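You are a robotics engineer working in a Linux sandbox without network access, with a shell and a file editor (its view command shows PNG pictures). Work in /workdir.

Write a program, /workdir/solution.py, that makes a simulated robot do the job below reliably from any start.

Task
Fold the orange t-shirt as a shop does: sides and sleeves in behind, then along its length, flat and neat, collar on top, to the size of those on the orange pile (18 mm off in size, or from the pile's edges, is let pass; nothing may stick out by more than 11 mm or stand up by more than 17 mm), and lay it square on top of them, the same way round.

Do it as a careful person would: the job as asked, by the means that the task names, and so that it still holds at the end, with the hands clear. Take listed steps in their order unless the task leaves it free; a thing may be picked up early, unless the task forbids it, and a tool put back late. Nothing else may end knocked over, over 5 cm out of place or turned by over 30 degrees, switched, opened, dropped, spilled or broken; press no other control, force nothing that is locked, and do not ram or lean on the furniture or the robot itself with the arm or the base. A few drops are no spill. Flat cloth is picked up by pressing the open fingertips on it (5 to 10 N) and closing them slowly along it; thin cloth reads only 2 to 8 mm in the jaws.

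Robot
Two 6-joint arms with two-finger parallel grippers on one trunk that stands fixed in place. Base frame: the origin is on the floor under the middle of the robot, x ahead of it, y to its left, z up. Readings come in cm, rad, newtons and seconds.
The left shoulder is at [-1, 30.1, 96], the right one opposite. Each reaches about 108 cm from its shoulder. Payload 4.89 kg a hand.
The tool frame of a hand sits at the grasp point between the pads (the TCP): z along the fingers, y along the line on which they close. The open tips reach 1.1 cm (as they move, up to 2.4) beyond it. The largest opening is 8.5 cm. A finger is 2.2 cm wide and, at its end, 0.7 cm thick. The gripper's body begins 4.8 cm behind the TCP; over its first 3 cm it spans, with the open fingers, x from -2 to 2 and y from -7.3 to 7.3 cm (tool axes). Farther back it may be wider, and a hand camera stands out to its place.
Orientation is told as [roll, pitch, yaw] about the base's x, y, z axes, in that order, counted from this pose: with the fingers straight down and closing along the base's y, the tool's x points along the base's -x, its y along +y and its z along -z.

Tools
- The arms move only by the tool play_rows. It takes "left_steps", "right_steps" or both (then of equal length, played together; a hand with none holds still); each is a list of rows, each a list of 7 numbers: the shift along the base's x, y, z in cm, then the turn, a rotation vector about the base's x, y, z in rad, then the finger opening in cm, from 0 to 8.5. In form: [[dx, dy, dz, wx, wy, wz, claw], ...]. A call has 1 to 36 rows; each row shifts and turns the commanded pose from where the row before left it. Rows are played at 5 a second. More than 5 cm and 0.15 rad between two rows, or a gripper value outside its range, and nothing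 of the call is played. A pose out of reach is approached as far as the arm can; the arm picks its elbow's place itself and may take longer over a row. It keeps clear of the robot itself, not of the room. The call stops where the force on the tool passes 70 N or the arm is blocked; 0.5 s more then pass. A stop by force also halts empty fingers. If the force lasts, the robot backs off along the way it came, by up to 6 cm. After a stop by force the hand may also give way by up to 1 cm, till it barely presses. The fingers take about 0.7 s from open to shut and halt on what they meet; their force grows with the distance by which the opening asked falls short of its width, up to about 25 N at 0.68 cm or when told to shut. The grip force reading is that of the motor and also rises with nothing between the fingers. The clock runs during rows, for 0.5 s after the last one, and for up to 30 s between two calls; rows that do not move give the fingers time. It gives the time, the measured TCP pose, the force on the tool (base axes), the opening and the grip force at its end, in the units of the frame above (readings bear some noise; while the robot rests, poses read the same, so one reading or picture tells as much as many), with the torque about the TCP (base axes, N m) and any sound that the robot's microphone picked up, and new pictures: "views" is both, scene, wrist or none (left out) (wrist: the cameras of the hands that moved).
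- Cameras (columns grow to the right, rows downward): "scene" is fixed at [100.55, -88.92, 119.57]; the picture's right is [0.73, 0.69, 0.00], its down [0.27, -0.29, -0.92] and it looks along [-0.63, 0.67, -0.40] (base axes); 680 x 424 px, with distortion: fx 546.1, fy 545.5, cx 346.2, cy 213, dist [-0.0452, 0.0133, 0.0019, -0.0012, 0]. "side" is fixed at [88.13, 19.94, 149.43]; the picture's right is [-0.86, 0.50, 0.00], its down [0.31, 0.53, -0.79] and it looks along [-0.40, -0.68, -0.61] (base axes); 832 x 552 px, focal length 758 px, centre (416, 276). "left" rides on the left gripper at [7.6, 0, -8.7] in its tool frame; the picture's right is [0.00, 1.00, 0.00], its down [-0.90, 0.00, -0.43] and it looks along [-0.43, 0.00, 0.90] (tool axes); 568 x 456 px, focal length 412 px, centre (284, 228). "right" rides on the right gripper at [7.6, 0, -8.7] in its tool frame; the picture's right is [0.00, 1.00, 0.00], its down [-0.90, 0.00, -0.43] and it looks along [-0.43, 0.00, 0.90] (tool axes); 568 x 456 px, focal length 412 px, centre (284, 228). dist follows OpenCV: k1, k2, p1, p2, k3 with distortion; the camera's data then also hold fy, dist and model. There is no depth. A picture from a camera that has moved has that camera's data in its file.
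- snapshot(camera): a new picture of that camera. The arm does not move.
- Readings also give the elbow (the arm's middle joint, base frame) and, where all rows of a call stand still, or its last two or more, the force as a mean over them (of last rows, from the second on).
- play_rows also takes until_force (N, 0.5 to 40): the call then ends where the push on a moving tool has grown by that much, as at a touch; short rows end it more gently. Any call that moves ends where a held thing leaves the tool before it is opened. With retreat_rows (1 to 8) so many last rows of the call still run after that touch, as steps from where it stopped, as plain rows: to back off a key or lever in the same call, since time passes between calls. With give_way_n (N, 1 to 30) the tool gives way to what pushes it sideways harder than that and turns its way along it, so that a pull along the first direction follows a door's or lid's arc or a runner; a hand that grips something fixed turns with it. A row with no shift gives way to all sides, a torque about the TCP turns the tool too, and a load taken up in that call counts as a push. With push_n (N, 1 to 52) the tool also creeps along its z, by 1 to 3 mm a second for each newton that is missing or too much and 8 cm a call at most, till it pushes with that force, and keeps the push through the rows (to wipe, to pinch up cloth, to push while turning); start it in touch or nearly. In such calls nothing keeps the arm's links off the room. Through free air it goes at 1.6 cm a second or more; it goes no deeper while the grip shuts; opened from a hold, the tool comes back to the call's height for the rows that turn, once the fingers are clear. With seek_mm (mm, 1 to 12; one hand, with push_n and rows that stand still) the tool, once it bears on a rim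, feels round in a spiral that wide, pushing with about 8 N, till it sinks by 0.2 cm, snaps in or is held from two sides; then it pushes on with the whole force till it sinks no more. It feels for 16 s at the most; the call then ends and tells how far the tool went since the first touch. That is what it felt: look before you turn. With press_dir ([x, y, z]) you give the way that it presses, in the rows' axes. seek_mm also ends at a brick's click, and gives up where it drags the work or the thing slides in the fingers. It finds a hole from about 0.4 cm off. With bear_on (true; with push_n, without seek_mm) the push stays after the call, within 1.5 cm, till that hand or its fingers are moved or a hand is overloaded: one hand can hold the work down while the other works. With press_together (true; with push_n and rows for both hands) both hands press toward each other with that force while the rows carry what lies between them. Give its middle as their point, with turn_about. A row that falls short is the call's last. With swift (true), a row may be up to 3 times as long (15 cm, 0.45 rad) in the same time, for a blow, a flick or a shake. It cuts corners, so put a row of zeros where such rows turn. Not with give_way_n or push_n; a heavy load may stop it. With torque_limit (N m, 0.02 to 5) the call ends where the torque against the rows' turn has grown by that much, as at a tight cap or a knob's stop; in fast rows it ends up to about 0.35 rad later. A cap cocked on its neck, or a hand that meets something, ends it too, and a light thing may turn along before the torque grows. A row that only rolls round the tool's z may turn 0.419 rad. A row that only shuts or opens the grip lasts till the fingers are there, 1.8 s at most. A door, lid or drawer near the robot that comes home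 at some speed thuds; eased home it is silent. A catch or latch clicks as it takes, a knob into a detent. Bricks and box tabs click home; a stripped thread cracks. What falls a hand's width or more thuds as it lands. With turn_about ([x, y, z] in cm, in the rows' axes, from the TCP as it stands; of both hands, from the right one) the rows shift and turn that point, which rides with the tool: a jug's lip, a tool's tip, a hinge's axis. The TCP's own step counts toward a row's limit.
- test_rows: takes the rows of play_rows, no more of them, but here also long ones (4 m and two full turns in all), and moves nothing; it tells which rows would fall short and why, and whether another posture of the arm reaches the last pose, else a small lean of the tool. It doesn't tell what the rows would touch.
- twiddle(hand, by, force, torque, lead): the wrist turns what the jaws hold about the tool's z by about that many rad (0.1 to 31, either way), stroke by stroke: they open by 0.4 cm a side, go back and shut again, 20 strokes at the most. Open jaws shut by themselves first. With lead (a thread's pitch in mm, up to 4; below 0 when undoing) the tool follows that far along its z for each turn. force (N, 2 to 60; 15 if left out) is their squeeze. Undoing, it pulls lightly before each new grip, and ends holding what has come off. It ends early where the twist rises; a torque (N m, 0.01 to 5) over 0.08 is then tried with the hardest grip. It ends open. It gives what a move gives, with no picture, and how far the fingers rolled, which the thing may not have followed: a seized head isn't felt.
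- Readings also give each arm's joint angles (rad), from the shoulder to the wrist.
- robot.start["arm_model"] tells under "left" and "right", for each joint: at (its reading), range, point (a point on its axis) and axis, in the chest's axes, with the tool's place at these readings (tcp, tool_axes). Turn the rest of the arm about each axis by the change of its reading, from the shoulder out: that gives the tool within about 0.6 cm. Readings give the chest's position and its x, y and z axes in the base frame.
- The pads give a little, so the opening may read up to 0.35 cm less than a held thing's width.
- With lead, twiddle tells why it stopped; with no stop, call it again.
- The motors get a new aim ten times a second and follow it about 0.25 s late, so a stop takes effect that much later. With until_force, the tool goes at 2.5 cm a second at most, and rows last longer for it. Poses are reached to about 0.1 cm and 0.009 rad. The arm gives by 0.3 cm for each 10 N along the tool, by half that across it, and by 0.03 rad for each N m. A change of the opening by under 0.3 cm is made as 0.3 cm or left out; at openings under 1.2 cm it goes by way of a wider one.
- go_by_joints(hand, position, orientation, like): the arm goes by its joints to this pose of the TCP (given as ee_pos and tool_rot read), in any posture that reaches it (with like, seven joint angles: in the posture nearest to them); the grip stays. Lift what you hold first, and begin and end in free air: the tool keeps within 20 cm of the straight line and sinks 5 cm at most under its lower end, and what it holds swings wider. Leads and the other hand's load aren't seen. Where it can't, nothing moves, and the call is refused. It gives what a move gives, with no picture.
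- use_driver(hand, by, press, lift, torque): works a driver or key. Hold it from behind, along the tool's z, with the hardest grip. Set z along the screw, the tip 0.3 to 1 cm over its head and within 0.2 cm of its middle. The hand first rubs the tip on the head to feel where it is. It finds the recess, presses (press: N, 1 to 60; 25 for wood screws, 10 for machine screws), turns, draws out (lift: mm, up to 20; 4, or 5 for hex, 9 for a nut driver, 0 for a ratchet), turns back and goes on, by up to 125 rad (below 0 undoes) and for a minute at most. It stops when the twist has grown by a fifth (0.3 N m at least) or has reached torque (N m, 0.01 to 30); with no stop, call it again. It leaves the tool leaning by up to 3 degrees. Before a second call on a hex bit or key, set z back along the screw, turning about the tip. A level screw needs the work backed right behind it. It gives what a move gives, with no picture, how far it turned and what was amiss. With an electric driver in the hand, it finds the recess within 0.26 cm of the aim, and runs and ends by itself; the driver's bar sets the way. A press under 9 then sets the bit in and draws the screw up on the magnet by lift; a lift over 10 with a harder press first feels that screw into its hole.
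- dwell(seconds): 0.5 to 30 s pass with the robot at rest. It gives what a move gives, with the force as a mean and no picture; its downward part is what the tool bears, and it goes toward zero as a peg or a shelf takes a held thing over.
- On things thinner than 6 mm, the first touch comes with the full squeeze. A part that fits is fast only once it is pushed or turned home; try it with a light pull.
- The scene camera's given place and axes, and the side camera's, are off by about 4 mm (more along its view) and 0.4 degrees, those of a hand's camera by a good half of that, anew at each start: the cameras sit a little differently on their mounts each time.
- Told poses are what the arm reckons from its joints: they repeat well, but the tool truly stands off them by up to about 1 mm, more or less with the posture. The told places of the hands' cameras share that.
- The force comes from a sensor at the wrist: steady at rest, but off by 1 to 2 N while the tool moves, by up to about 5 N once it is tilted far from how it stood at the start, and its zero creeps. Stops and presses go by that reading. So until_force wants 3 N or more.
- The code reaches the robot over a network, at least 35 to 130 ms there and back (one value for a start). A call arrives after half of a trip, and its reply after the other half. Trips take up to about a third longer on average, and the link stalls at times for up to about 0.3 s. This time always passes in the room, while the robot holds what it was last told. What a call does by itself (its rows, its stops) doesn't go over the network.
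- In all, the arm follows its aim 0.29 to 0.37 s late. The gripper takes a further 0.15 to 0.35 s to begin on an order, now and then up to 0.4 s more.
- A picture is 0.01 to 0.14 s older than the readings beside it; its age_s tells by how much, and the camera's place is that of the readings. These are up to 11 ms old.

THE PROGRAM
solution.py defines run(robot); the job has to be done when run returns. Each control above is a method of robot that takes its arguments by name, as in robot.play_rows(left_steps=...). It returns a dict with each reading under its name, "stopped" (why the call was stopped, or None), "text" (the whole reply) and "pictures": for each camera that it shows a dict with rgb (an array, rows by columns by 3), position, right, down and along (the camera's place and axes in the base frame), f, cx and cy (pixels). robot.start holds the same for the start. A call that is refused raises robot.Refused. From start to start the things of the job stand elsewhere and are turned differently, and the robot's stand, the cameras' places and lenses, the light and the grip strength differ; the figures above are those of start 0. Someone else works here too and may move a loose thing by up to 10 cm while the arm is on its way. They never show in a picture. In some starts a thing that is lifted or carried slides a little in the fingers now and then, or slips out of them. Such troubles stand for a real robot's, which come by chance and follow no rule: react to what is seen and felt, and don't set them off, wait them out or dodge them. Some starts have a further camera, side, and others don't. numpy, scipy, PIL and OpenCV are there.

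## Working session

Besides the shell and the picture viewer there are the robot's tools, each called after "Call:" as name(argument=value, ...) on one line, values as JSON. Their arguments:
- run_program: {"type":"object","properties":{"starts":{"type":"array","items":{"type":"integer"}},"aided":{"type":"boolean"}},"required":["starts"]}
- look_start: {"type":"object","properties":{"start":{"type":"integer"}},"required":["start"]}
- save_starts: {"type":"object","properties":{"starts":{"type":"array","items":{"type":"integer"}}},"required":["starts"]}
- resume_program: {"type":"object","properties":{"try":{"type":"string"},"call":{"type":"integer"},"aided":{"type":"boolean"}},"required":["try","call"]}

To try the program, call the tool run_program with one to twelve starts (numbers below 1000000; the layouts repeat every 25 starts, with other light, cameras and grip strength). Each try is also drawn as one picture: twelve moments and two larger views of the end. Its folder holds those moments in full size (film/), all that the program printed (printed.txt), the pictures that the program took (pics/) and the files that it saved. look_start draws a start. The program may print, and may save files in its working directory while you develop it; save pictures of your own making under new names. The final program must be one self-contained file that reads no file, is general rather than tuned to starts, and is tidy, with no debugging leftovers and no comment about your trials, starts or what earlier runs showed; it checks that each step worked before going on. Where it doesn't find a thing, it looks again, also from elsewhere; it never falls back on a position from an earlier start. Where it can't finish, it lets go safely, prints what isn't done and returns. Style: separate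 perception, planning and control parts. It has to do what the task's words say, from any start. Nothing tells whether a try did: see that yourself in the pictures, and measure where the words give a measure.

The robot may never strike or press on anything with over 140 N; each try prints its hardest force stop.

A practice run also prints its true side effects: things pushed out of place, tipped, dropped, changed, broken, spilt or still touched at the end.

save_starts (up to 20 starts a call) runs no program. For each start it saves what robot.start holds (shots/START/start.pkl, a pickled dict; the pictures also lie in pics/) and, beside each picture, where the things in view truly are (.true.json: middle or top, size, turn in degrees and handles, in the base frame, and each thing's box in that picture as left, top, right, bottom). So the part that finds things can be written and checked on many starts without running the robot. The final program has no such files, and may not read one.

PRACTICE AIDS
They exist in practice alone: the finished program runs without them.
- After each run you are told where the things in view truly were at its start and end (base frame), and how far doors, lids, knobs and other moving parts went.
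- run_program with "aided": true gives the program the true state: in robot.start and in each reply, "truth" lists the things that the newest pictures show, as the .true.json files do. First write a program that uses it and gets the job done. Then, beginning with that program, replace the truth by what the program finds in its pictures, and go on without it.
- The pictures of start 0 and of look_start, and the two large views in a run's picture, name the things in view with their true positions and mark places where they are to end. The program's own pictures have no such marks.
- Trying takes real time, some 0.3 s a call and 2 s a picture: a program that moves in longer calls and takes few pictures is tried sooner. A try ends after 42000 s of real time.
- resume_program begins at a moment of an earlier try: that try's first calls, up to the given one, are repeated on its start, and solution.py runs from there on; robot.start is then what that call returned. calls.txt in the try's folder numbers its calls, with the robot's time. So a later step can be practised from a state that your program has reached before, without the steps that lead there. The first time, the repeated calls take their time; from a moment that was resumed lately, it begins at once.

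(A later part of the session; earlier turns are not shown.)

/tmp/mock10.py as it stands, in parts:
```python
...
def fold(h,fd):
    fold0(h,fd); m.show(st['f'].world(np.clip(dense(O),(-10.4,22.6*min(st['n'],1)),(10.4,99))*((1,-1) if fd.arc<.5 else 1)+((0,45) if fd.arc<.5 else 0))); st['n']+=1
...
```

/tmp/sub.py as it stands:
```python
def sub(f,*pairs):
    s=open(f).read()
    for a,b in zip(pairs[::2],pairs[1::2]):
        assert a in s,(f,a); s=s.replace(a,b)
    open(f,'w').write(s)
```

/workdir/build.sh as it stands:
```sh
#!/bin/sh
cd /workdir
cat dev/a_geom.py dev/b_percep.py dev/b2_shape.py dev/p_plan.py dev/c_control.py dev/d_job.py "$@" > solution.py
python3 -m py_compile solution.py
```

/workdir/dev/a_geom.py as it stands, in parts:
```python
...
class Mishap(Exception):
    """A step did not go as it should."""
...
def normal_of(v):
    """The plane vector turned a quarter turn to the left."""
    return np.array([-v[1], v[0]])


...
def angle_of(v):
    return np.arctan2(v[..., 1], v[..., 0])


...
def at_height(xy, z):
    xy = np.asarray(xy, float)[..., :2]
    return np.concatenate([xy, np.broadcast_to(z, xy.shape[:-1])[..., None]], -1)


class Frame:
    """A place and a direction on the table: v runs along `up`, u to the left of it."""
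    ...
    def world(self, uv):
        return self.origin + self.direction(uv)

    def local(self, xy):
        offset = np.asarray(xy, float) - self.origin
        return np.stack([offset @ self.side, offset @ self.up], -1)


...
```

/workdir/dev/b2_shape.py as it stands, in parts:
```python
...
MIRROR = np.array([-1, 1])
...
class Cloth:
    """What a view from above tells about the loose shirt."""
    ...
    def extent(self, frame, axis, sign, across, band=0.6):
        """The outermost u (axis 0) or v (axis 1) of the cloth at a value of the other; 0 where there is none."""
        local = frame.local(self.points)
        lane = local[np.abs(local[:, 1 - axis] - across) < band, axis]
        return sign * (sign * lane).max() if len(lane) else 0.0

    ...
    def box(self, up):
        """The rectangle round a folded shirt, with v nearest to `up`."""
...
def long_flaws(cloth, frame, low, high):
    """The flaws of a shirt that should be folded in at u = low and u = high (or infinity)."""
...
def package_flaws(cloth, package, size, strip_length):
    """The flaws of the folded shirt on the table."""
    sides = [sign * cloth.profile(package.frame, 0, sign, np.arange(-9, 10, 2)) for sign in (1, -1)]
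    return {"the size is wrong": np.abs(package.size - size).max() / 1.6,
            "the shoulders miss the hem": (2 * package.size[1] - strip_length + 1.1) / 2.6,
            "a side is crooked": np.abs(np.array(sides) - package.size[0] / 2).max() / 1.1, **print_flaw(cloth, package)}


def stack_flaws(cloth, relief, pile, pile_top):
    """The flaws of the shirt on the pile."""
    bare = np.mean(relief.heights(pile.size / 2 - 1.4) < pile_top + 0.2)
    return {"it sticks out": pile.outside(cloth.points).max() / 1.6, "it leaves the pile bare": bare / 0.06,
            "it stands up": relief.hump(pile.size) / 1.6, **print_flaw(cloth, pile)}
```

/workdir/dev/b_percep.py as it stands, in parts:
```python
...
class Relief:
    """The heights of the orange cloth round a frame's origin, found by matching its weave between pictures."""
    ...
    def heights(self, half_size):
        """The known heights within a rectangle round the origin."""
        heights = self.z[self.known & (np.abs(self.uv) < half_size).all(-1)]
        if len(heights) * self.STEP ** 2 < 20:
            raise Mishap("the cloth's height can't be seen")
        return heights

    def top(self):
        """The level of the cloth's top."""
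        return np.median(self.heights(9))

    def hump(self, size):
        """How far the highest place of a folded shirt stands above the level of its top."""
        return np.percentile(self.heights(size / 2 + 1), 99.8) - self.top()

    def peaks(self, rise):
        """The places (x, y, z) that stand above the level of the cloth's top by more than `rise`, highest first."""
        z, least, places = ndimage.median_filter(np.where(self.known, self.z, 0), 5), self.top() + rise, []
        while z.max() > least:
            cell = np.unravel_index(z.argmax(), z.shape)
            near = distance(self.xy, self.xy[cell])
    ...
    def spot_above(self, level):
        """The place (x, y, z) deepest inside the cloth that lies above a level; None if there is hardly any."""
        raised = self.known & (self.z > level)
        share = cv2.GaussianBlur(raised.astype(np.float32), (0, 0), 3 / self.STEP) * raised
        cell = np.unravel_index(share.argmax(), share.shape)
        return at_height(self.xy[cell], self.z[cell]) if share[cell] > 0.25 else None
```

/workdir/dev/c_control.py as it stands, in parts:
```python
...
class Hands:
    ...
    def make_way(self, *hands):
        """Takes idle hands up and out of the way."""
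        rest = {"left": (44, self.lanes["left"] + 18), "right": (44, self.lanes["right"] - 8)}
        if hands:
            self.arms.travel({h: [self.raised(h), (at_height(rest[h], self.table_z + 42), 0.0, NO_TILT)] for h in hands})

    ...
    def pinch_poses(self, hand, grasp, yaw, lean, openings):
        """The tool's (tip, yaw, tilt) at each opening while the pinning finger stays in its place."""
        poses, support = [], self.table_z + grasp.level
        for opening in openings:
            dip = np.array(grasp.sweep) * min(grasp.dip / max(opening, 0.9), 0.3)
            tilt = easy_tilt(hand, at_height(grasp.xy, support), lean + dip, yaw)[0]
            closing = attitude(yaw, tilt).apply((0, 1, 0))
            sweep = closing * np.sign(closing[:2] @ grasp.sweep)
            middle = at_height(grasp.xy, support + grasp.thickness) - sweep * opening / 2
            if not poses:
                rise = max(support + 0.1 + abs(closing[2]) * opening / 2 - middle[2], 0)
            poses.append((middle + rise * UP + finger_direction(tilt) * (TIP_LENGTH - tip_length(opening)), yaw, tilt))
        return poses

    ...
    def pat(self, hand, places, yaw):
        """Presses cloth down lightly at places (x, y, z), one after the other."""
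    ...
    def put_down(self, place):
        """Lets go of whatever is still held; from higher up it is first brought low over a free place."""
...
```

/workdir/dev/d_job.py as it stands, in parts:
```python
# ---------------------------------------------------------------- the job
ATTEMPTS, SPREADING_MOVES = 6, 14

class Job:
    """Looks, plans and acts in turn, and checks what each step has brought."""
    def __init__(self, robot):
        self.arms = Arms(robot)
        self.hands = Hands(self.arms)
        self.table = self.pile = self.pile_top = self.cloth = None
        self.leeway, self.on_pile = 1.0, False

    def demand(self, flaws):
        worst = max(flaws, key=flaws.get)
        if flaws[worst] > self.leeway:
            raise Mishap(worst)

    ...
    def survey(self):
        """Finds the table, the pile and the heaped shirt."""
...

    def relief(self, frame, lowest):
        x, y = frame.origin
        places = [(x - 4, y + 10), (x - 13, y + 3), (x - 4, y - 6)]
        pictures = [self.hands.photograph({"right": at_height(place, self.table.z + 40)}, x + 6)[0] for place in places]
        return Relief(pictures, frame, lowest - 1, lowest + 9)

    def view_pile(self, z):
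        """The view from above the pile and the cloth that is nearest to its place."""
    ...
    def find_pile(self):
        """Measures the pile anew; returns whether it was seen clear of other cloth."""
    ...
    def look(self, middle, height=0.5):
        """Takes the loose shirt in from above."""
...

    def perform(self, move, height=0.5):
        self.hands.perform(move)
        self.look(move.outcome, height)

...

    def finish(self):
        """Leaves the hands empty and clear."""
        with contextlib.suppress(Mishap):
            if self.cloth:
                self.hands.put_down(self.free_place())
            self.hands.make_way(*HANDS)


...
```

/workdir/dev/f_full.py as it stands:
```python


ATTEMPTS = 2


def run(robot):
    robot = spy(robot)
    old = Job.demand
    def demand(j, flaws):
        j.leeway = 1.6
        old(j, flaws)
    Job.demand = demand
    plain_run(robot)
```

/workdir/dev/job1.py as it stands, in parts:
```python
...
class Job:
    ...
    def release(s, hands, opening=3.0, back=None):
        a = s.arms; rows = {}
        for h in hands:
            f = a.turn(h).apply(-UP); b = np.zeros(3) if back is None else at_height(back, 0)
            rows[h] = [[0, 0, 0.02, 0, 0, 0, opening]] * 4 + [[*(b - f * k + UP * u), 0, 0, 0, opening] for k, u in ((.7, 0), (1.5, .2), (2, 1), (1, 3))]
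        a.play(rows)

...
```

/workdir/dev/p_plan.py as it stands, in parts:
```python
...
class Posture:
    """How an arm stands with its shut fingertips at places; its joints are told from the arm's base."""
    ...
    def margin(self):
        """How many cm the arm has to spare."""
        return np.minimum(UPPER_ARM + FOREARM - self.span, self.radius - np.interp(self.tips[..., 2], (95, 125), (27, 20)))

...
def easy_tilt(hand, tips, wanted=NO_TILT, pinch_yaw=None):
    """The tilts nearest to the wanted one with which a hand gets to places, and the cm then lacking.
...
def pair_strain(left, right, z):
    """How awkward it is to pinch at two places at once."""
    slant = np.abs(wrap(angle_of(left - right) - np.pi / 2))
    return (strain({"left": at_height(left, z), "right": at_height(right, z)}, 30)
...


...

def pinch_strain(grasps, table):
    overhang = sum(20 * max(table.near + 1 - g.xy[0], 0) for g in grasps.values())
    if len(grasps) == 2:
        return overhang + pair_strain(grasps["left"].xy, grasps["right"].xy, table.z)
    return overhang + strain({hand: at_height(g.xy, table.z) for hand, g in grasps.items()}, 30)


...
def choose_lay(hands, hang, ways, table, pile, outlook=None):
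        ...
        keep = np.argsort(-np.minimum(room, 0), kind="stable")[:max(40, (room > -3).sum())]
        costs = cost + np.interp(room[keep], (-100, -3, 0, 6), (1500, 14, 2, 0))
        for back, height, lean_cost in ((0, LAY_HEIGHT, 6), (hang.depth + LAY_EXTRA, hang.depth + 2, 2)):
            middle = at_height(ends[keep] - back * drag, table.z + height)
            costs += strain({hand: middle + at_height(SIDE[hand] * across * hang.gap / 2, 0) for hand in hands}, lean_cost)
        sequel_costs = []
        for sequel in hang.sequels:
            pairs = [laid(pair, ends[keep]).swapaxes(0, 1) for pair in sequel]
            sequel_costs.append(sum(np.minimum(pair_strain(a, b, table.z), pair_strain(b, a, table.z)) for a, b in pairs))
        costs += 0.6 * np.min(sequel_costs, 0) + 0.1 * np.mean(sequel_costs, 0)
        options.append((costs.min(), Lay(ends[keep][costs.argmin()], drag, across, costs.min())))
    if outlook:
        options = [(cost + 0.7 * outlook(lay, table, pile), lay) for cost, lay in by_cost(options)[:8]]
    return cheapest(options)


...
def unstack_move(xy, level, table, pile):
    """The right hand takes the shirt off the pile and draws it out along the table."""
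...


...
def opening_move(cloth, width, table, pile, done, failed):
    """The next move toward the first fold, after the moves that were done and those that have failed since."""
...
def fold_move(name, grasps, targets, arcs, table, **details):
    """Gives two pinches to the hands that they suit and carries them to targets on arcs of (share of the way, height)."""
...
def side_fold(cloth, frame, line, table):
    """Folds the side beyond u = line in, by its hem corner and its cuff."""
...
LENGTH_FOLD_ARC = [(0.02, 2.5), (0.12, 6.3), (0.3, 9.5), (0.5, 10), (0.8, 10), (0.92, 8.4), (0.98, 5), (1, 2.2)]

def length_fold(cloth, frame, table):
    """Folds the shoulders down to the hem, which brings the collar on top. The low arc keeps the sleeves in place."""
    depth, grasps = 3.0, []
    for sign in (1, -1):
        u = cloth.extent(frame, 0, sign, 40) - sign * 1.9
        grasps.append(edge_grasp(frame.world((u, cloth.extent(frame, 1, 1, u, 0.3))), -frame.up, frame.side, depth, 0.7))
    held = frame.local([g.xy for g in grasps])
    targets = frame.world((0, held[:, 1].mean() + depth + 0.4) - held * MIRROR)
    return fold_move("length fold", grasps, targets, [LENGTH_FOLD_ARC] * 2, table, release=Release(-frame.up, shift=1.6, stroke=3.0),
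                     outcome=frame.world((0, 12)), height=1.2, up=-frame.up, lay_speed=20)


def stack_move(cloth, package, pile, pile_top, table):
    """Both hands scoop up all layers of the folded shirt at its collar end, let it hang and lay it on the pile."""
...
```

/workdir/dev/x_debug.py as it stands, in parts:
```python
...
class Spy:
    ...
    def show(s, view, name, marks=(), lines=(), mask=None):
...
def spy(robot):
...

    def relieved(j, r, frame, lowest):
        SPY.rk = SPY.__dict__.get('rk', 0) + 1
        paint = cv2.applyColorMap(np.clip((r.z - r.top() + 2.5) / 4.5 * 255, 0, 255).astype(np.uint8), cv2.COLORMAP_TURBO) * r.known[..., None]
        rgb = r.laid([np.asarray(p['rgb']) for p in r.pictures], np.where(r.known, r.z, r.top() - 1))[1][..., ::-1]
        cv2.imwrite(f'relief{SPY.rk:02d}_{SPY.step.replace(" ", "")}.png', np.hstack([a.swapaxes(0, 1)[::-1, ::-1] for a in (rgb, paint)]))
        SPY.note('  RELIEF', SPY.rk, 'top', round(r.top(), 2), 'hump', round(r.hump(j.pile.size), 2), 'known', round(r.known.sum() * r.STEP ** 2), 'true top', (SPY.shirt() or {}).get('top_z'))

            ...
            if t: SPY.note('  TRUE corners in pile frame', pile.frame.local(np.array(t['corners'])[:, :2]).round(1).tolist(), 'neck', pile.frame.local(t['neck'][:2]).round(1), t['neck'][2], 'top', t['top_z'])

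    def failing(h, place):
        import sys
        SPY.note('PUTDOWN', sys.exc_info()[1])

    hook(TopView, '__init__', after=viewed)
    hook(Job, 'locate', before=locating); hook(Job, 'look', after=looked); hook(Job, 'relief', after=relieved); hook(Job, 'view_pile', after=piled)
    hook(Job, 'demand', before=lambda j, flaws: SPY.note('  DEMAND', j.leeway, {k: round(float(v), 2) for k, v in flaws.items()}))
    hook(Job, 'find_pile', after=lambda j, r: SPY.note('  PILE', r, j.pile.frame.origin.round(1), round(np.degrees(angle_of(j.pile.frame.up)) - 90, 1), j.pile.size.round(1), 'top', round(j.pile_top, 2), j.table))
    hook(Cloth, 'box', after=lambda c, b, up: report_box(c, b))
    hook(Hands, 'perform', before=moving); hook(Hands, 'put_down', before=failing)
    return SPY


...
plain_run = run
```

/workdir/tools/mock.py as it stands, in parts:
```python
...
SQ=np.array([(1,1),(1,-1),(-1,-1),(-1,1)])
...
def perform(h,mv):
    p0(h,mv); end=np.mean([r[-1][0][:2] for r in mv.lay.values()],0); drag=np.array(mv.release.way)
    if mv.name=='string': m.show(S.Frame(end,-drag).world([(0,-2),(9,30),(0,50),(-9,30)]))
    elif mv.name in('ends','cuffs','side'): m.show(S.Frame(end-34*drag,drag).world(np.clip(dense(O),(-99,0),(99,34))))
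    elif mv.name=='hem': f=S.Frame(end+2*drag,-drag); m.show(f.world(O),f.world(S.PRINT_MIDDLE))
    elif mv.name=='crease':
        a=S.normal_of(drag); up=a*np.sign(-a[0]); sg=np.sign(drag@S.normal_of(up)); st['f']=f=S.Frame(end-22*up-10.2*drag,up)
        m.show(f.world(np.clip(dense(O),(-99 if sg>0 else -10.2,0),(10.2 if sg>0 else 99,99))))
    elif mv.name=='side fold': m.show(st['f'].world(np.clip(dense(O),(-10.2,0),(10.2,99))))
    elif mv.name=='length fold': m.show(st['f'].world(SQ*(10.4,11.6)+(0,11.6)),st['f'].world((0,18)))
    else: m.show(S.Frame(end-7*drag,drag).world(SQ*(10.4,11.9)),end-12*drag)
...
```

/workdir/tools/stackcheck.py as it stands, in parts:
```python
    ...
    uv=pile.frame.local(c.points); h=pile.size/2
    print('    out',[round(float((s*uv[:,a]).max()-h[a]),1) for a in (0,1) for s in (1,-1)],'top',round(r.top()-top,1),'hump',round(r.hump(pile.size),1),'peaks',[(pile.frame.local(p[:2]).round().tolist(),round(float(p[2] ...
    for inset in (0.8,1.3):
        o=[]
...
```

```bash
cd /workdir && cat > /tmp/e2.py <<'EOF'
import sys; sys.path.insert(0,'/tmp')
from sub import sub
sub('dev/b_percep.py',
'''    def hump(self, size):
        """How far the highest place of a folded shirt stands above the level of its top."""
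        return np.percentile(self.heights(size / 2 + 1), 99.8) - self.top()

    def peaks(self, rise):
        """The places (x, y, z) that stand above the level of the cloth's top by more than `rise`, highest first."""
        z, least, places = ndimage.median_filter(np.where(self.known, self.z, 0), 5), self.top() + rise, []
        while z.max() > least:
''','''    def peaks(self, level):
        """The places (x, y, z) that stand above a level, highest first."""
        z, places = ndimage.median_filter(np.where(self.known & (np.abs(self.uv) < 14).all(-1), self.z, 0), 5), []
        while z.max() > level:
''')
sub('dev/b2_shape.py',
'np.abs(package.size - size).max() / 1.6','np.abs(package.size - size - 0.5).max() / 1.4',
'''def stack_flaws(cloth, relief, pile, pile_top):
    """The flaws of the shirt on the pile."""
''','''def flat_level(relief, pile_top):
    """The level of the top of a shirt that lies flat on the pile."""
    return min(relief.top(), pile_top + 2.3)


def stack_flaws(cloth, relief, pile, pile_top):
    """The flaws of the shirt on the pile."""
    level = flat_level(relief, pile_top)
    hump = max((z - level for _, _, z in relief.peaks(level + 0.5)), default=0.0)
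''',
'bare / 0.06,','bare / 0.015,','relief.hump(pile.size) / 1.6','hump / 1.35')
s=open('dev/d_job.py').read()
a=s.index('    def perform(self, move, height=0.5):'); b=s.index('    def finish(self):')
s=s[:a]+'''    def make(self, move):
        self.moves += 1
        self.hands.perform(move)

    def perform(self, move):
        """Makes a move on the table and looks at what has come of it."""
        self.make(move)
        self.look(move.outcome, move.height)

    def free_place(self):
        return np.array([self.table.near + 22, self.pile.frame.origin[1] + 48])

    def width(self):
        """The width to fold to, which allows for the bulge of the folds."""
        return self.pile.size[0] - 0.4

    def locate(self, up, low, high):
        """The frame of the shirt, which must be neatly folded in at u = low and u = high."""
        frame = self.cloth.locate(up, low, high)
        self.demand(long_flaws(self.cloth, frame, low, high))
        return frame

    def fold_first_side(self):
        """Takes the shirt up and lays it down till it is flat, then folds one side in behind. Returns that move."""
        done, failed = [], []
        for _ in range(OPENING_MOVES):
            move = opening_move(self.cloth, self.width(), self.table, self.pile, done, failed)
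            try:
                self.perform(move)
                if move.name == "crease":
                    return move
                done, failed = [*done, move], []
            except Mishap as mishap:
                done, failed = done if isinstance(mishap, EmptyPinch) else [], [*failed, move]
                self.hands.put_down(self.free_place())
                self.look(self.cloth.middle)
        raise Mishap("the shirt would not lie flat")

    def fold_second_side(self, first):
        """Folds the other side and its sleeve in behind; the shirt lies face down for that."""
        line = np.sign(first.release.way @ normal_of(first.up)) * self.width() / 2
        frame = self.locate(first.up, *sorted((line, -line * np.inf)))
        move = side_fold(self.cloth, frame, -line, self.table)
        self.perform(move)
        return move

    def fold_length(self, second):
        """Folds the shirt along its length, which brings the collar on top."""
        strip = self.locate(second.up, -self.width() / 2, self.width() / 2)
        self.strip_length = self.cloth.extent(strip, 1, 1, 0, 8)
        move = length_fold(self.cloth, strip, self.table)
        self.perform(move)
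        return move

    def stack(self, fold):
        """Lays the folded shirt on the pile."""
        package = self.cloth.box(fold.up)
        self.demand(package_flaws(self.cloth, package, self.pile.size, self.strip_length))
        self.hands.make_way("left")
        if not self.find_pile():
            raise Mishap("the pile can't be measured")
        self.on_pile = True
        self.make(stack_move(self.cloth, package, self.pile, self.pile_top, self.table))

    def insist(self, step, previous):
        """Does a step that follows a move; if its pinch catches nothing, looks again and does it anew."""
        try:
            return step(previous)
        except EmptyPinch:
            self.hands.put_down(self.free_place())
            self.look(self.cloth.middle, previous.height)
            return step(previous)

    def smooth(self):
        """Pats down what stands up on the pile, and inspects the shirt there."""
        self.hands.make_way("left")
        relief = self.relief()
        for _ in range(PATTING_ROUNDS):
            peaks = relief.peaks(flat_level(relief, self.pile_top) + 0.75)
            if not peaks or peaks[0][2] > self.pile_top + 5.5:
                break
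            self.hands.pat("right", peaks[:5], angle_of(self.pile.frame.up))
            relief = self.relief()
        self.demand(stack_flaws(Cloth(*self.view_pile(self.pile_top + 1.3)), relief, self.pile, self.pile_top))

    def start_over(self):
        """Gets the shirt back on the table and finds it."""
        self.hands.put_down(self.free_place())
        if self.on_pile:
            self.hands.make_way("left")
            spot = self.relief().spot_above(self.pile_top + 0.6)
            if spot is not None:
                self.make(unstack_move(spot[:2], spot[2] - 1.5 - self.table.z, self.table, self.pile))
            self.on_pile = False
        self.look(self.free_place())

    def attempt(self):
        if self.cloth:
            self.start_over()
        else:
            self.survey()
        move = self.fold_first_side()
        for step in (self.fold_second_side, self.fold_length, self.stack):
            move = self.insist(step, move)
        self.smooth()

    def do(self):
        """Returns what is not done, or None."""
        for number in range(1, ATTEMPTS + 1):
            try:
                return self.attempt()
            except Mishap as mishap:
                print(f"Attempt {number} fell short: {mishap}.")
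                if number == ATTEMPTS or self.moves >= MOVES:
                    return str(mishap)

'''+s[b:]
open('dev/d_job.py','w').write(s)
sub('dev/d_job.py',
'ATTEMPTS, SPREADING_MOVES = 6, 14','ATTEMPTS, MOVES, OPENING_MOVES, PATTING_ROUNDS = 15, 80, 14, 3',
'''self.cloth = None
        self.leeway, self.on_pile = 1.0, False
''','''self.cloth = self.strip_length = None
        self.moves, self.on_pile = 0, False
''',
'''        worst = max(flaws, key=flaws.get)
        if flaws[worst] > self.leeway:''','''        """Stops the attempt at the worst flaw, if that is too bad. It grows less strict as the moves run out."""
        worst = max(flaws, key=flaws.get)
        if flaws[worst] > np.interp(self.moves, (0.3 * MOVES, MOVES), (1.0, 1.4)):''',
'''    def relief(self, frame, lowest):
        x, y = frame.origin
''','''    def relief(self):
        """The heights of what lies on the pile."""
        x, y = self.pile.frame.origin
''',
'Relief(pictures, frame, lowest - 1, lowest + 9)','Relief(pictures, self.pile.frame, self.pile_top - 4, self.pile_top + 6)')
sub('dev/x_debug.py','def relieved(j, r, frame, lowest):','def relieved(j, r):',"'hump', round(r.hump(j.pile.size), 2),","'peaks', [(j.pile.frame.local(p[:2]).round().tolist(), round(float(p[2]), 1)) for p in r.peaks(r.top() + .6)],",
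"j.leeway,","j.moves,")
sub('tools/stackcheck.py',"'hump',round(r.hump(pile.size),1),","","r.peaks(.7)","r.peaks(r.top()+.7)","top+.5)","top+1.3)","(0.8,1.3)","()")
open('dev/f_full.py','w').write('''

MOVES = 24


def run(robot):
    robot = spy(robot)
    old = Job.demand
    def demand(j, flaws):
        n, j.moves = j.moves, 0
        try: old(j, flaws)
        finally: j.moves = n
    Job.demand = demand
    plain_run(robot)
''')
EOF
python3 /tmp/e2.py && ./build.sh && python3 tools/stackcheck.py runs/035_start1{27,29,32,46} runs/036_start1{48,49,55} | grep sticks | cut -c1-220; ./build.sh dev/x_debug.py dev/f_full.py; for k in 6 12; do python3 tools/mock.py $k & done; wait; grep -h "^MOVE" /tmp/mock/m_start{6,12}/log.txt
```

```text
     {'it sticks out': 0.48, 'it leaves the pile bare': 0.3, 'it stands up': 2.67, "the front isn't on top": 0.31}
     {'it sticks out': 1.1, 'it leaves the pile bare': 0.08, 'it stands up': 1.26, "the front isn't on top": 0.17}
     {'it sticks out': 0.74, 'it leaves the pile bare': 0.0, 'it stands up': 1.11, "the front isn't on top": 0.17}
     {'it sticks out': 0.3, 'it leaves the pile bare': 0.0, 'it stands up': 1.63, "the front isn't on top": 0.19}
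     {'it sticks out': 0.54, 'it leaves the pile bare': 0.16, 'it stands up': 1.04, "the front isn't on top": 0.16}
     {'it sticks out': 0.92, 'it leaves the pile bare': 0.0, 'it stands up': 0.81, "the front isn't on top": 0.21}
     {'it sticks out': 0.92, 'it leaves the pile bare': 0.0, 'it stands up': 0.52, "the front isn't on top": 0.22}
     {'it sticks out': 0.92, 'it leaves the pile bare': 0.0, 'it stands up': 0.59, "the front isn't on top": 0.22}
     {'it sticks out': 2.7, 'it leaves the pile bare': 15.25, 'it stands up': 2.59, "the front isn't on top": 0.17}
     {'it sticks out': 2.7, 'it leaves the pile bare': 15.09, 'it stands up': 2.15, "the front isn't on top": 0.18}
     {'it sticks out': 0.66, 'it leaves the pile bare': 0.31, 'it stands up': 1.41, "the front isn't on top": 0.19}
     {'it sticks out': 0.66, 'it leaves the pile bare': 0.22, 'it stands up': 0.96, "the front isn't on top": 0.2}
     {'it sticks out': 0.64, 'it leaves the pile bare': 0.14, 'it stands up': 0.89, "the front isn't on top": 0.2}
     {'it sticks out': 1.37, 'it leaves the pile bare': 4.12, 'it stands up': 2.07, "the front isn't on top": 0.17}
     {'it sticks out': 1.34, 'it leaves the pile bare': 2.48, 'it stands up': 0.96, "the front isn't on top": 0.16}
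     {'it sticks out': 1.17, 'it leaves the pile bare': 0.07, 'it stands up': 1.33, "the front isn't on top": 0.17}
     {'it sticks out': 1.17, 'it leaves the pile bare': 0.05, 'it stands up': 0.67, "the front isn't on top": 0.17}
     {'it sticks out': 1.17, 'it leaves the pile bare': 0.02, 'it stands up': 0.59, "the front isn't on top": 0.17}
     {'it sticks out': 2.26, 'it leaves the pile bare': 11.1, 'it stands up': 2.67, "the front isn't on top": 0.27}
     {'it sticks out': 2.23, 'it leaves the pile bare': 8.55, 'it stands up': 2.3, "the front isn't on top": 0.24}
MOVE string {'left': ([89.1, 6.1], [71.0, -2.9, 75.3])} way [ 0. -1.] slack 0.0
MOVE ends {'left': ([71.0, 45.1], [95.1, 41.4, 75.3]), 'right': ([71.0, -2.6], [86.9, -5.1, 75.3])} way [ 0.98 -0.17] slack 8.8
MOVE hem {'left': ([62.2, 39.0], [101.2, 16.4, 75.3]), 'right': ([56.6, 8.3], [85.8, -10.2, 75.3])} way [ 0.87 -0.5 ] slack 0.8
MOVE crease {'left': ([53.7, 14.2], [73.1, 39.5, 75.3]), 'right': ([88.9, -6.2], [98.9, 8.7, 75.3])} way [0.77 0.64] slack 2.5
MOVE side fold {'left': ([52.5, 11.4], [73.0, 28.7, 75.5]), 'right': ([79.8, -7.8], [87.3, -1.5, 75.5])} way [0.77 0.64] slack 0.0
MOVE length fold {'left': ([71.9, 37.9], [96.4, 8.6, 76.2]), 'right': ([59.3, 27.3], [83.7, -2.0, 76.2])} way [ 0.64 -0.77] slack 0.0
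MOVE stack {'left': ([95.1, 9.3], [89.4, -21.3, 80.3]), 'right': ([83.2, -0.9], [90.9, -36.9, 80.3])} way [1.  0.1] slack 0.0
MOVE string {'left': ([89.1, 25.9], [68.5, 13.8, 75.3])} way [ 0. -1.] slack 0.0
MOVE ends {'left': ([68.5, 61.6], [92.6, 61.0, 75.3]), 'right': ([68.5, 13.9], [84.4, 14.5, 75.3])} way [ 0.98 -0.17] slack 8.8
MOVE hem {'left': ([59.7, 58.8], [101.2, 39.1, 75.3]), 'right': ([54.1, 28.0], [85.8, 12.5, 75.3])} way [ 0.87 -0.5 ] slack 0.8
MOVE crease {'left': ([53.6, 36.8], [77.5, 50.0, 75.3]), 'right': ([88.8, 16.3], [94.5, 13.5, 75.3])} way [0.91 0.42] slack 2.5
MOVE side fold {'left': ([50.4, 28.1], [74.6, 39.4, 75.5]), 'right': ([71.8, 2.6], [80.5, 6.7, 75.5])} way [0.91 0.42] slack 0.0
MOVE length fold {'left': ([76.0, 48.9], [92.2, 13.9, 76.2]), 'right': ([60.8, 41.7], [76.9, 7.0, 76.2])} way [ 0.42 -0.91] slack 0.0
MOVE stack {'left': ([91.0, 15.0], [84.3, 0.1, 80.3]), 'right': ([77.0, 8.1], [90.9, -14.0, 80.3])} way [0.91 0.42] slack 0.0Traceback (most recent call last):
  File "/workdir/tools/mock.py", line 76, in <module>
    t=time.time(); S.run(m); print('ok',k,round(m.clock),round(time.time()-t))
                   ~~~~~^^^
  File "/workdir/solution.py", line 1689, in run
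    plain_run(robot)
    ~~~~~~~~~^^^^^^^
  File "/workdir/solution.py", line 1547, in run
    undone = job.do()
  File "/workdir/solution.py", line 1531, in do
    return self.attempt()
           ~~~~~~~~~~~~^^
  File "/workdir/solution.py", line 1524, in attempt
    move = self.insist(step, move)
  File "/workdir/solution.py", line 1488, in insist
    return step(previous)
  File "/workdir/solution.py", line 1483, in stack
    self.make(stack_move(self.cloth, package, self.pile, self.pile_top, self.table))
    ~~~~~~~~~^^^^^^^^^^^^^^^^^^^^^^^^^^^^^^^^^^^^^^^^^^^^^^^^^^^^^^^^^^^^^^^^^^^^^^^
  File "/workdir/solution.py", line 1423, in make
    self.hands.perform(move)
    ~~~~~~~~~~~~~~~~~~^^^^^^
  File "/workdir/solution.py", line 1610, in new
    r = old(self, *a, **k)
  File "/workdir/tools/mock.py", line 60, in perform
    p0(h,mv); end=np.mean([r[-1][0][:2] for r in mv.lay.values()],0); drag=np.array(mv.release.way)
    ~~^^^^^^
  File "/workdir/solution.py", line 1309, in perform
    self.pinch(move.grasps, move.yaws)
    ~~~~~~~~~~^^^^^^^^^^^^^^^^^^^^^^^^
  File "/workdir/solution.py", line 1264, in pinch
    arms.play(rows)
    ~~~~~~~~~^^^^^^
  File "/workdir/solution.py", line 1129, in play
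    reply = self.robot.play_rows(**steps, **options)
  File "/workdir/solution.py", line 1564, in call
    res = getattr(s.r, name)(**k); s.n += 1
  File "/workdir/tools/mock.py", line 34, in play_rows
    assert np.linalg.norm(r[:3])<=5 and np.linalg.norm(r[3:6])<=.15 and 0<=r[6]<=8.5,r
           ^^^^^^^^^^^^^^^^^^^^^^^^^^^^^^^^^^^^^^^^^^^^^^^^^^^^^^^^^^^^^^^^^^^^^^^^^
AssertionError: [-0.6255534560711311, 0.2172383166636429, -0.06969549148258693, 0.1363997843687455, -0.08199459649258894, 0.006891022231181446, 2.766666666666667]
Traceback (most recent call last):
  File "/workdir/tools/mock.py", line 76, in <module>
    t=time.time(); S.run(m); print('ok',k,round(m.clock),round(time.time()-t))
                   ~~~~~^^^
  File "/workdir/solution.py", line 1689, in run
    plain_run(robot)
    ~~~~~~~~~^^^^^^^
  File "/workdir/solution.py", line 1547, in run
    undone = job.do()
  File "/workdir/solution.py", line 1531, in do
    return self.attempt()
           ~~~~~~~~~~~~^^
  File "/workdir/solution.py", line 1524, in attempt
    move = self.insist(step, move)
  File "/workdir/solution.py", line 1488, in insist
    return step(previous)
  File "/workdir/solution.py", line 1483, in stack
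    self.make(stack_move(self.cloth, package, self.pile, self.pile_top, self.table))
    ~~~~~~~~~^^^^^^^^^^^^^^^^^^^^^^^^^^^^^^^^^^^^^^^^^^^^^^^^^^^^^^^^^^^^^^^^^^^^^^^
  File "/workdir/solution.py", line 1423, in make
    self.hands.perform(move)
    ~~~~~~~~~~~~~~~~~~^^^^^^
  File "/workdir/solution.py", line 1610, in new
    r = old(self, *a, **k)
  File "/workdir/tools/mock.py", line 60, in perform
    p0(h,mv); end=np.mean([r[-1][0][:2] for r in mv.lay.values()],0); drag=np.array(mv.release.way)
    ~~^^^^^^
  File "/workdir/solution.py", line 1309, in perform
    self.pinch(move.grasps, move.yaws)
    ~~~~~~~~~~^^^^^^^^^^^^^^^^^^^^^^^^
  File "/workdir/solution.py", line 1264, in pinch
    arms.play(rows)
    ~~~~~~~~~^^^^^^
  File "/workdir/solution.py", line 1129, in play
    reply = self.robot.play_rows(**steps, **options)
  File "/workdir/solution.py", line 1564, in call
    res = getattr(s.r, name)(**k); s.n += 1
  File "/workdir/tools/mock.py", line 34, in play_rows
    assert np.linalg.norm(r[:3])<=5 and np.linalg.norm(r[3:6])<=.15 and 0<=r[6]<=8.5,r
           ^^^^^^^^^^^^^^^^^^^^^^^^^^^^^^^^^^^^^^^^^^^^^^^^^^^^^^^^^^^^^^^^^^^^^^^^^
AssertionError: [-0.4631134466871458, 0.19267014929940807, -0.021426134284805016, 0.1879582305954012, -0.07720082392078934, -0.007571061109496732, 1.4]
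```

```bash
cd /workdir && python3 - <<'EOF'
import sys; sys.path.insert(0,'/tmp')
from sub import sub
sub('dev/c_control.py',
'''        poses, support = [], self.table_z + grasp.level
        for opening in openings:
            dip = np.array(grasp.sweep) * min(grasp.dip / max(opening, 0.9), 0.3)
            tilt = easy_tilt(hand, at_height(grasp.xy, support), lean + dip, yaw)[0]
''','''        poses, support = [], self.table_z + grasp.level
        place, dips = at_height(grasp.xy, support), np.minimum(grasp.dip / np.maximum(openings, 0.9), 0.3)
        tilt = easy_tilt(hand, place, lean + dips[0] * np.array(grasp.sweep), yaw)[0]
        for opening, more in zip(openings, np.diff(dips, prepend=dips[0])):
            deeper = tilt + min(more, 0.14) * np.array(grasp.sweep)
            tilt = deeper if Posture(hand, place, deeper).margin() > 0.5 else tilt
''')
EOF
./build.sh dev/x_debug.py dev/f_full.py; for k in 6 12; do python3 tools/mock.py $k & done; wait; for k in 1 8; do python3 tools/mock.py $k & done; wait; grep -A4 "^MOVE" /tmp/mock/m_start6/log.txt | grep -E "MOVE|n=[345] " | cut -c1-230
```

```text
The shirt lies folded on the pile.
ok 6 233 9
The shirt lies folded on the pile.
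ok 12 236 9
The shirt lies folded on the pile.
ok 1 228 9
The shirt lies folded on the pile.
ok 8 228 9
MOVE string {'left': ([89.1, 6.1], [71.0, -2.9, 75.3])} way [ 0. -1.] slack 0.0
#24 [2s] t=43.6 n=3 {'push_n': 6.0}  L[89.0,6.2,76.4] [-0.02,-0.05,-0.05] F[0,0,np.int64(6)] o4.6 g0
MOVE ends {'left': ([71.0, 45.1], [95.1, 41.4, 75.3]), 'right': ([71.0, -2.6], [86.9, -5.1, 75.3])} way [ 0.98 -0.17] slack 8.8
#38 [2s] t=70.6 n=3 {'push_n': 6.0}  L[71.0,45.1,76.4] [0.0,0.0,-1.57] F[0,0,np.int64(6)] o4.6 g0 R[71.0,-2.6,76.4] [-0.0,-0.0,1.57] F[0,0,np.int64(6)] o4.6 g0
#39 [2s] t=72.0 n=4   L[71.0,45.1,76.7] [0.0,0.0,-1.57] F[0,0,np.int64(6)] o0.3 g40 R[71.0,-2.6,76.7] [-0.0,-0.0,1.57] F[0,0,np.int64(6)] o0.3 g40
MOVE hem {'left': ([62.2, 39.0], [101.2, 16.4, 75.3]), 'right': ([56.6, 8.3], [85.8, -10.2, 75.3])} way [ 0.87 -0.5 ] slack 0.8
#53 [6s] t=97.4 n=3 {'push_n': 6.0}  L[60.5,39.3,76.6] [0.0,0.0,-1.74] F[0,0,np.int64(6)] o3.3 g0 R[55.0,8.6,76.6] [-0.0,-0.0,1.4] F[0,0,np.int64(6)] o3.3 g0
#54 [6s] t=98.8 n=4   L[62.0,39.1,76.7] [0.0,0.0,-1.74] F[0,0,np.int64(6)] o0.3 g40 R[56.5,8.3,76.7] [-0.0,-0.0,1.4] F[0,0,np.int64(6)] o0.3 g40
MOVE crease {'left': ([53.7, 14.2], [73.1, 39.5, 75.3]), 'right': ([88.9, -6.2], [98.9, 8.7, 75.3])} way [0.77 0.64] slack 2.5
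#67 [8s] t=125.0 n=3 {'push_n': 6.0}  L[53.7,14.2,76.5] [-0.0,-0.0,-0.53] F[0,0,np.int64(6)] o3.6 g0 R[88.8,-6.3,76.5] [-0.04,0.03,2.61] F[0,0,np.int64(6)] o3.6 g0
#68 [8s] t=126.4 n=4   L[53.7,14.2,76.7] [-0.0,-0.0,-0.53] F[0,0,np.int64(6)] o0.3 g40 R[88.8,-6.3,76.7] [-0.04,0.03,2.61] F[0,0,np.int64(6)] o0.3 g40
MOVE side fold {'left': ([52.5, 11.4], [73.0, 28.7, 75.5]), 'right': ([79.8, -7.8], [87.3, -1.5, 75.5])} way [0.77 0.64] slack 0.0
#82 [8s] t=153.2 n=3 {'push_n': 6.0}  L[50.9,10.1,76.5] [0.0,-0.0,-0.87] F[0,0,np.int64(6)] o4.1 g0 R[78.5,-8.9,76.6] [-0.0,0.0,2.27] F[0,0,np.int64(6)] o3.3 g0
#83 [8s] t=154.6 n=4   L[52.4,11.3,76.7] [0.0,-0.0,-0.87] F[0,0,np.int64(6)] o0.3 g40 R[79.7,-7.9,76.7] [-0.0,0.0,2.27] F[0,0,np.int64(6)] o0.3 g40
MOVE length fold {'left': ([71.9, 37.9], [96.4, 8.6, 76.2]), 'right': ([59.3, 27.3], [83.7, -2.0, 76.2])} way [ 0.64 -0.77] slack 0.0
#95 [8s] t=175.2 n=3 {'push_n': 6.0}  L[70.8,39.8,76.8] [0.0,-0.17,-2.45] F[0,0,np.int64(6)] o4.3 g0 R[57.6,28.7,76.8] [0.0,-0.17,0.69] F[0,0,np.int64(6)] o4.3 g0
#96 [8s] t=176.6 n=4   L[72.0,38.5,77.1] [0.0,-0.17,-2.45] F[0,0,np.int64(6)] o0.3 g40 R[58.7,27.3,77.1] [0.0,-0.17,0.69] F[0,0,np.int64(6)] o0.3 g40
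MOVE stack {'left': ([95.1, 9.3], [89.4, -21.3, 80.3]), 'right': ([83.2, -0.9], [90.9, -36.9, 80.3])} way [1.  0.1] slack 0.0
#111 [9s] t=202.8 n=3 {'push_n': 10.0}  L[95.9,6.7,76.4] [0.11,0.56,-2.42] F[0,0,np.int64(6)] o5.5 g0 R[84.8,-3.3,76.7] [0.08,-0.18,0.69] F[0,0,np.int64(6)] o5.5 g0
#112 [9s] t=204.4 n=5   L[94.3,8.3,77.1] [0.11,0.56,-2.42] F[0,0,np.int64(6)] o0.3 g40 R[83.6,-2.1,77.2] [0.31,-0.18,0.67] F[0,0,np.int64(6)] o0.3 g40
```

```bash
cd /workdir && python3 - <<'EOF'
import sys; sys.path.insert(0,'/tmp')
from sub import sub
sub('dev/p_plan.py',
'''def pinch_strain(grasps, table):''','''def either_way_strain(a, b, z):
    """The strain of two pinches if each goes to the hand that it suits."""
    return np.minimum(pair_strain(a, b, z), pair_strain(b, a, z))


def pinch_strain(grasps, table):''',
'sum(np.minimum(pair_strain(a, b, table.z), pair_strain(b, a, table.z)) for a, b in pairs)','sum(either_way_strain(a, b, table.z) for a, b in pairs)',
'''def length_fold(cloth, frame, table):
    """Folds the shoulders down to the hem, which brings the collar on top. The low arc keeps the sleeves in place."""
''','''def drawing_length(frame, table):
    """How far to draw a shirt along by its shoulders so that its hem comes within easy reach."""
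    def cost(length):
        hem, shoulders = (frame.world([(8, v + length), (-8, v + length)]) for v in (-5, 41))
        overhang = max(table.near + 3 - shoulders[:, 0].min(), shoulders[:, 1].max() + 3 - table.left, 0)
        return either_way_strain(*hem, table.z) + 0.3 * either_way_strain(*shoulders, table.z) + 5 * overhang + 0.2 * length

    return min((0, 5, 8, 11, 14, 17, 20), key=cost)


def length_fold(cloth, frame, table):
    """Folds the shoulders down to the hem, which brings the collar on top. The low arc keeps the sleeves in place."""
''',
'''    targets = frame.world((0, held[:, 1].mean() + depth + 0.4) - held * MIRROR)
    return fold_move("length fold", grasps, targets, [LENGTH_FOLD_ARC] * 2, table,''',
'''    drawn, span = drawing_length(frame, table), held[:, 1].mean() - depth - 0.4
    targets = frame.world((0, drawn + 2 * held[:, 1].mean() - span) - held * MIRROR)
    arc = [(0, 1.5), (-drawn, 1.5)] * bool(drawn) + [(share * span - drawn, height) for share, height in LENGTH_FOLD_ARC]
    arc = [(way / (span - drawn), height) for way, height in arc]
    return fold_move("length fold", grasps, targets, [arc] * 2, table,''',
'outcome=frame.world((0, 12))','outcome=frame.world((0, 12 + drawn))')
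sub('tools/mock.py',"elif mv.name=='length fold': m.show(st['f'].world(SQ*(10.4,11.6)+(0,11.6)),st['f'].world((0,18)))","elif mv.name=='length fold': f=S.Frame(end+3.4*drag,-drag); m.show(f.world(SQ*(10.4,11.6)+(0,11.6)),f.world((0,18)))")
EOF
./build.sh dev/x_debug.py dev/f_full.py; for k in 6 12; do python3 tools/mock.py $k & done; wait; for k in 1 21; do python3 tools/mock.py $k & done; wait; for k in 6 12 1 21; do grep -A4 "^MOVE \(len\|stack\)" /tmp/mock/m_start$k/log.txt | grep -E "MOVE|n=[45] " | cut -c1-230; done; grep -n "targets = frame.world((0, drawn" -B3 -A5 dev/p_plan.py
```

```text
The shirt lies folded on the pile.
ok 6 234 9
The shirt lies folded on the pile.
ok 12 237 9
The shirt lies folded on the pile.
ok 1 228 10
The shirt lies folded on the pile.
ok 21 232 10
MOVE length fold {'left': ([71.9, 37.9], [85.5, 21.6, 76.2]), 'right': ([59.3, 27.3], [72.8, 11.1, 76.2])} way [ 0.64 -0.77] slack 0.0
#96 [8s] t=176.6 n=4   L[72.0,38.5,77.1] [0.0,-0.17,-2.45] F[0,0,np.int64(6)] o0.3 g40 R[58.7,27.3,77.1] [0.0,-0.17,0.69] F[0,0,np.int64(6)] o0.3 g40
MOVE stack {'left': ([84.2, 22.4], [89.3, -21.3, 80.3]), 'right': ([72.3, 12.1], [90.9, -36.9, 80.3])} way [1.  0.1] slack 0.0
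#112 [9s] t=205.0 n=5   L[85.3,21.7,77.2] [-0.3,-0.19,-2.42] F[0,0,np.int64(6)] o0.3 g40 R[72.7,11.0,77.2] [0.31,-0.19,0.66] F[0,0,np.int64(6)] o0.3 g40
MOVE length fold {'left': ([76.0, 48.9], [90.1, 18.5, 76.2]), 'right': ([60.8, 41.7], [74.8, 11.6, 76.2])} way [ 0.42 -0.91] slack 0.0
#114 [9s] t=183.0 n=4   L[76.2,49.4,77.1] [-0.0,0.17,0.43] F[0,0,np.int64(6)] o0.3 g40 R[59.6,41.3,76.8] [0.09,-0.55,0.41] F[0,0,np.int64(6)] o0.3 g40
MOVE stack {'left': ([88.7, 19.3], [84.3, -0.0, 80.3]), 'right': ([74.8, 12.6], [90.8, -14.0, 80.3])} way [0.91 0.42] slack 0.0
#130 [9s] t=209.2 n=5   L[89.1,18.9,77.4] [-0.0,-0.08,-2.73] F[0,0,np.int64(6)] o0.3 g40 R[74.9,11.3,77.2] [0.31,-0.19,0.39] F[0,0,np.int64(6)] o0.3 g40
MOVE length fold {'left': ([61.5, 38.8], [80.6, 5.4, 76.2]), 'right': ([47.1, 30.3], [66.0, -2.8, 76.2])} way [ 0.5  -0.87] slack 0.0
#96 [10s] t=174.0 n=4   L[61.7,39.3,77.1] [0.0,-0.17,-2.62] F[0,0,np.int64(6)] o0.3 g40 R[46.6,30.4,77.1] [0.0,-0.17,0.52] F[0,0,np.int64(6)] o0.3 g40
MOVE stack {'left': ([79.5, 6.0], [69.1, -30.1, 80.3]), 'right': ([66.0, -1.7], [63.2, -44.5, 80.3])} way [ 0.93 -0.38] slack 0.0
#112 [10s] t=201.4 n=5   L[80.5,5.2,77.2] [-0.3,-0.19,-2.59] F[0,0,np.int64(6)] o0.3 g40 R[66.2,-3.0,77.2] [0.3,-0.19,0.49] F[0,0,np.int64(6)] o0.3 g40
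MOVE length fold {'left': ([60.7, 42.9], [82.2, 17.1, 76.2]), 'right': ([48.0, 32.1], [69.2, 6.6, 76.2])} way [ 0.64 -0.77] slack 0.0
#96 [9s] t=175.8 n=4   L[60.7,43.5,77.1] [0.0,-0.17,-2.45] F[0,0,np.int64(6)] o0.3 g40 R[47.5,32.1,77.1] [0.0,-0.17,0.69] F[0,0,np.int64(6)] o0.3 g40
MOVE stack {'left': ([80.7, 17.9], [73.9, -39.3, 80.3]), 'right': ([68.9, 7.6], [71.8, -54.8, 80.3])} way [ 0.99 -0.14] slack 0.0
#112 [10s] t=203.8 n=5   L[81.8,17.3,77.2] [-0.3,-0.19,-2.42] F[0,0,np.int64(6)] o0.3 g40 R[69.4,6.4,77.2] [0.31,-0.19,0.66] F[0,0,np.int64(6)] o0.3 g40
513-        grasps.append(edge_grasp(frame.world((u, cloth.extent(frame, 1, 1, u, 0.3))), -frame.up, frame.side, depth, 0.7))
514-    held = frame.local([g.xy for g in grasps])
515-    drawn, span = drawing_length(frame, table), held[:, 1].mean() - depth - 0.4
516:    targets = frame.world((0, drawn + 2 * held[:, 1].mean() - span) - held * MIRROR)
517-    arc = [(0, 1.5), (-drawn, 1.5)] * bool(drawn) + [(share * span - drawn, height) for share, height in LENGTH_FOLD_ARC]
518-    arc = [(way / (span - drawn), height) for way, height in arc]
519-    return fold_move("length fold", grasps, targets, [arc] * 2, table, release=Release(-frame.up, shift=1.6, stroke=3.0),
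520-                     outcome=frame.world((0, 12 + drawn)), height=1.2, up=-frame.up, lay_speed=20)
521-
```

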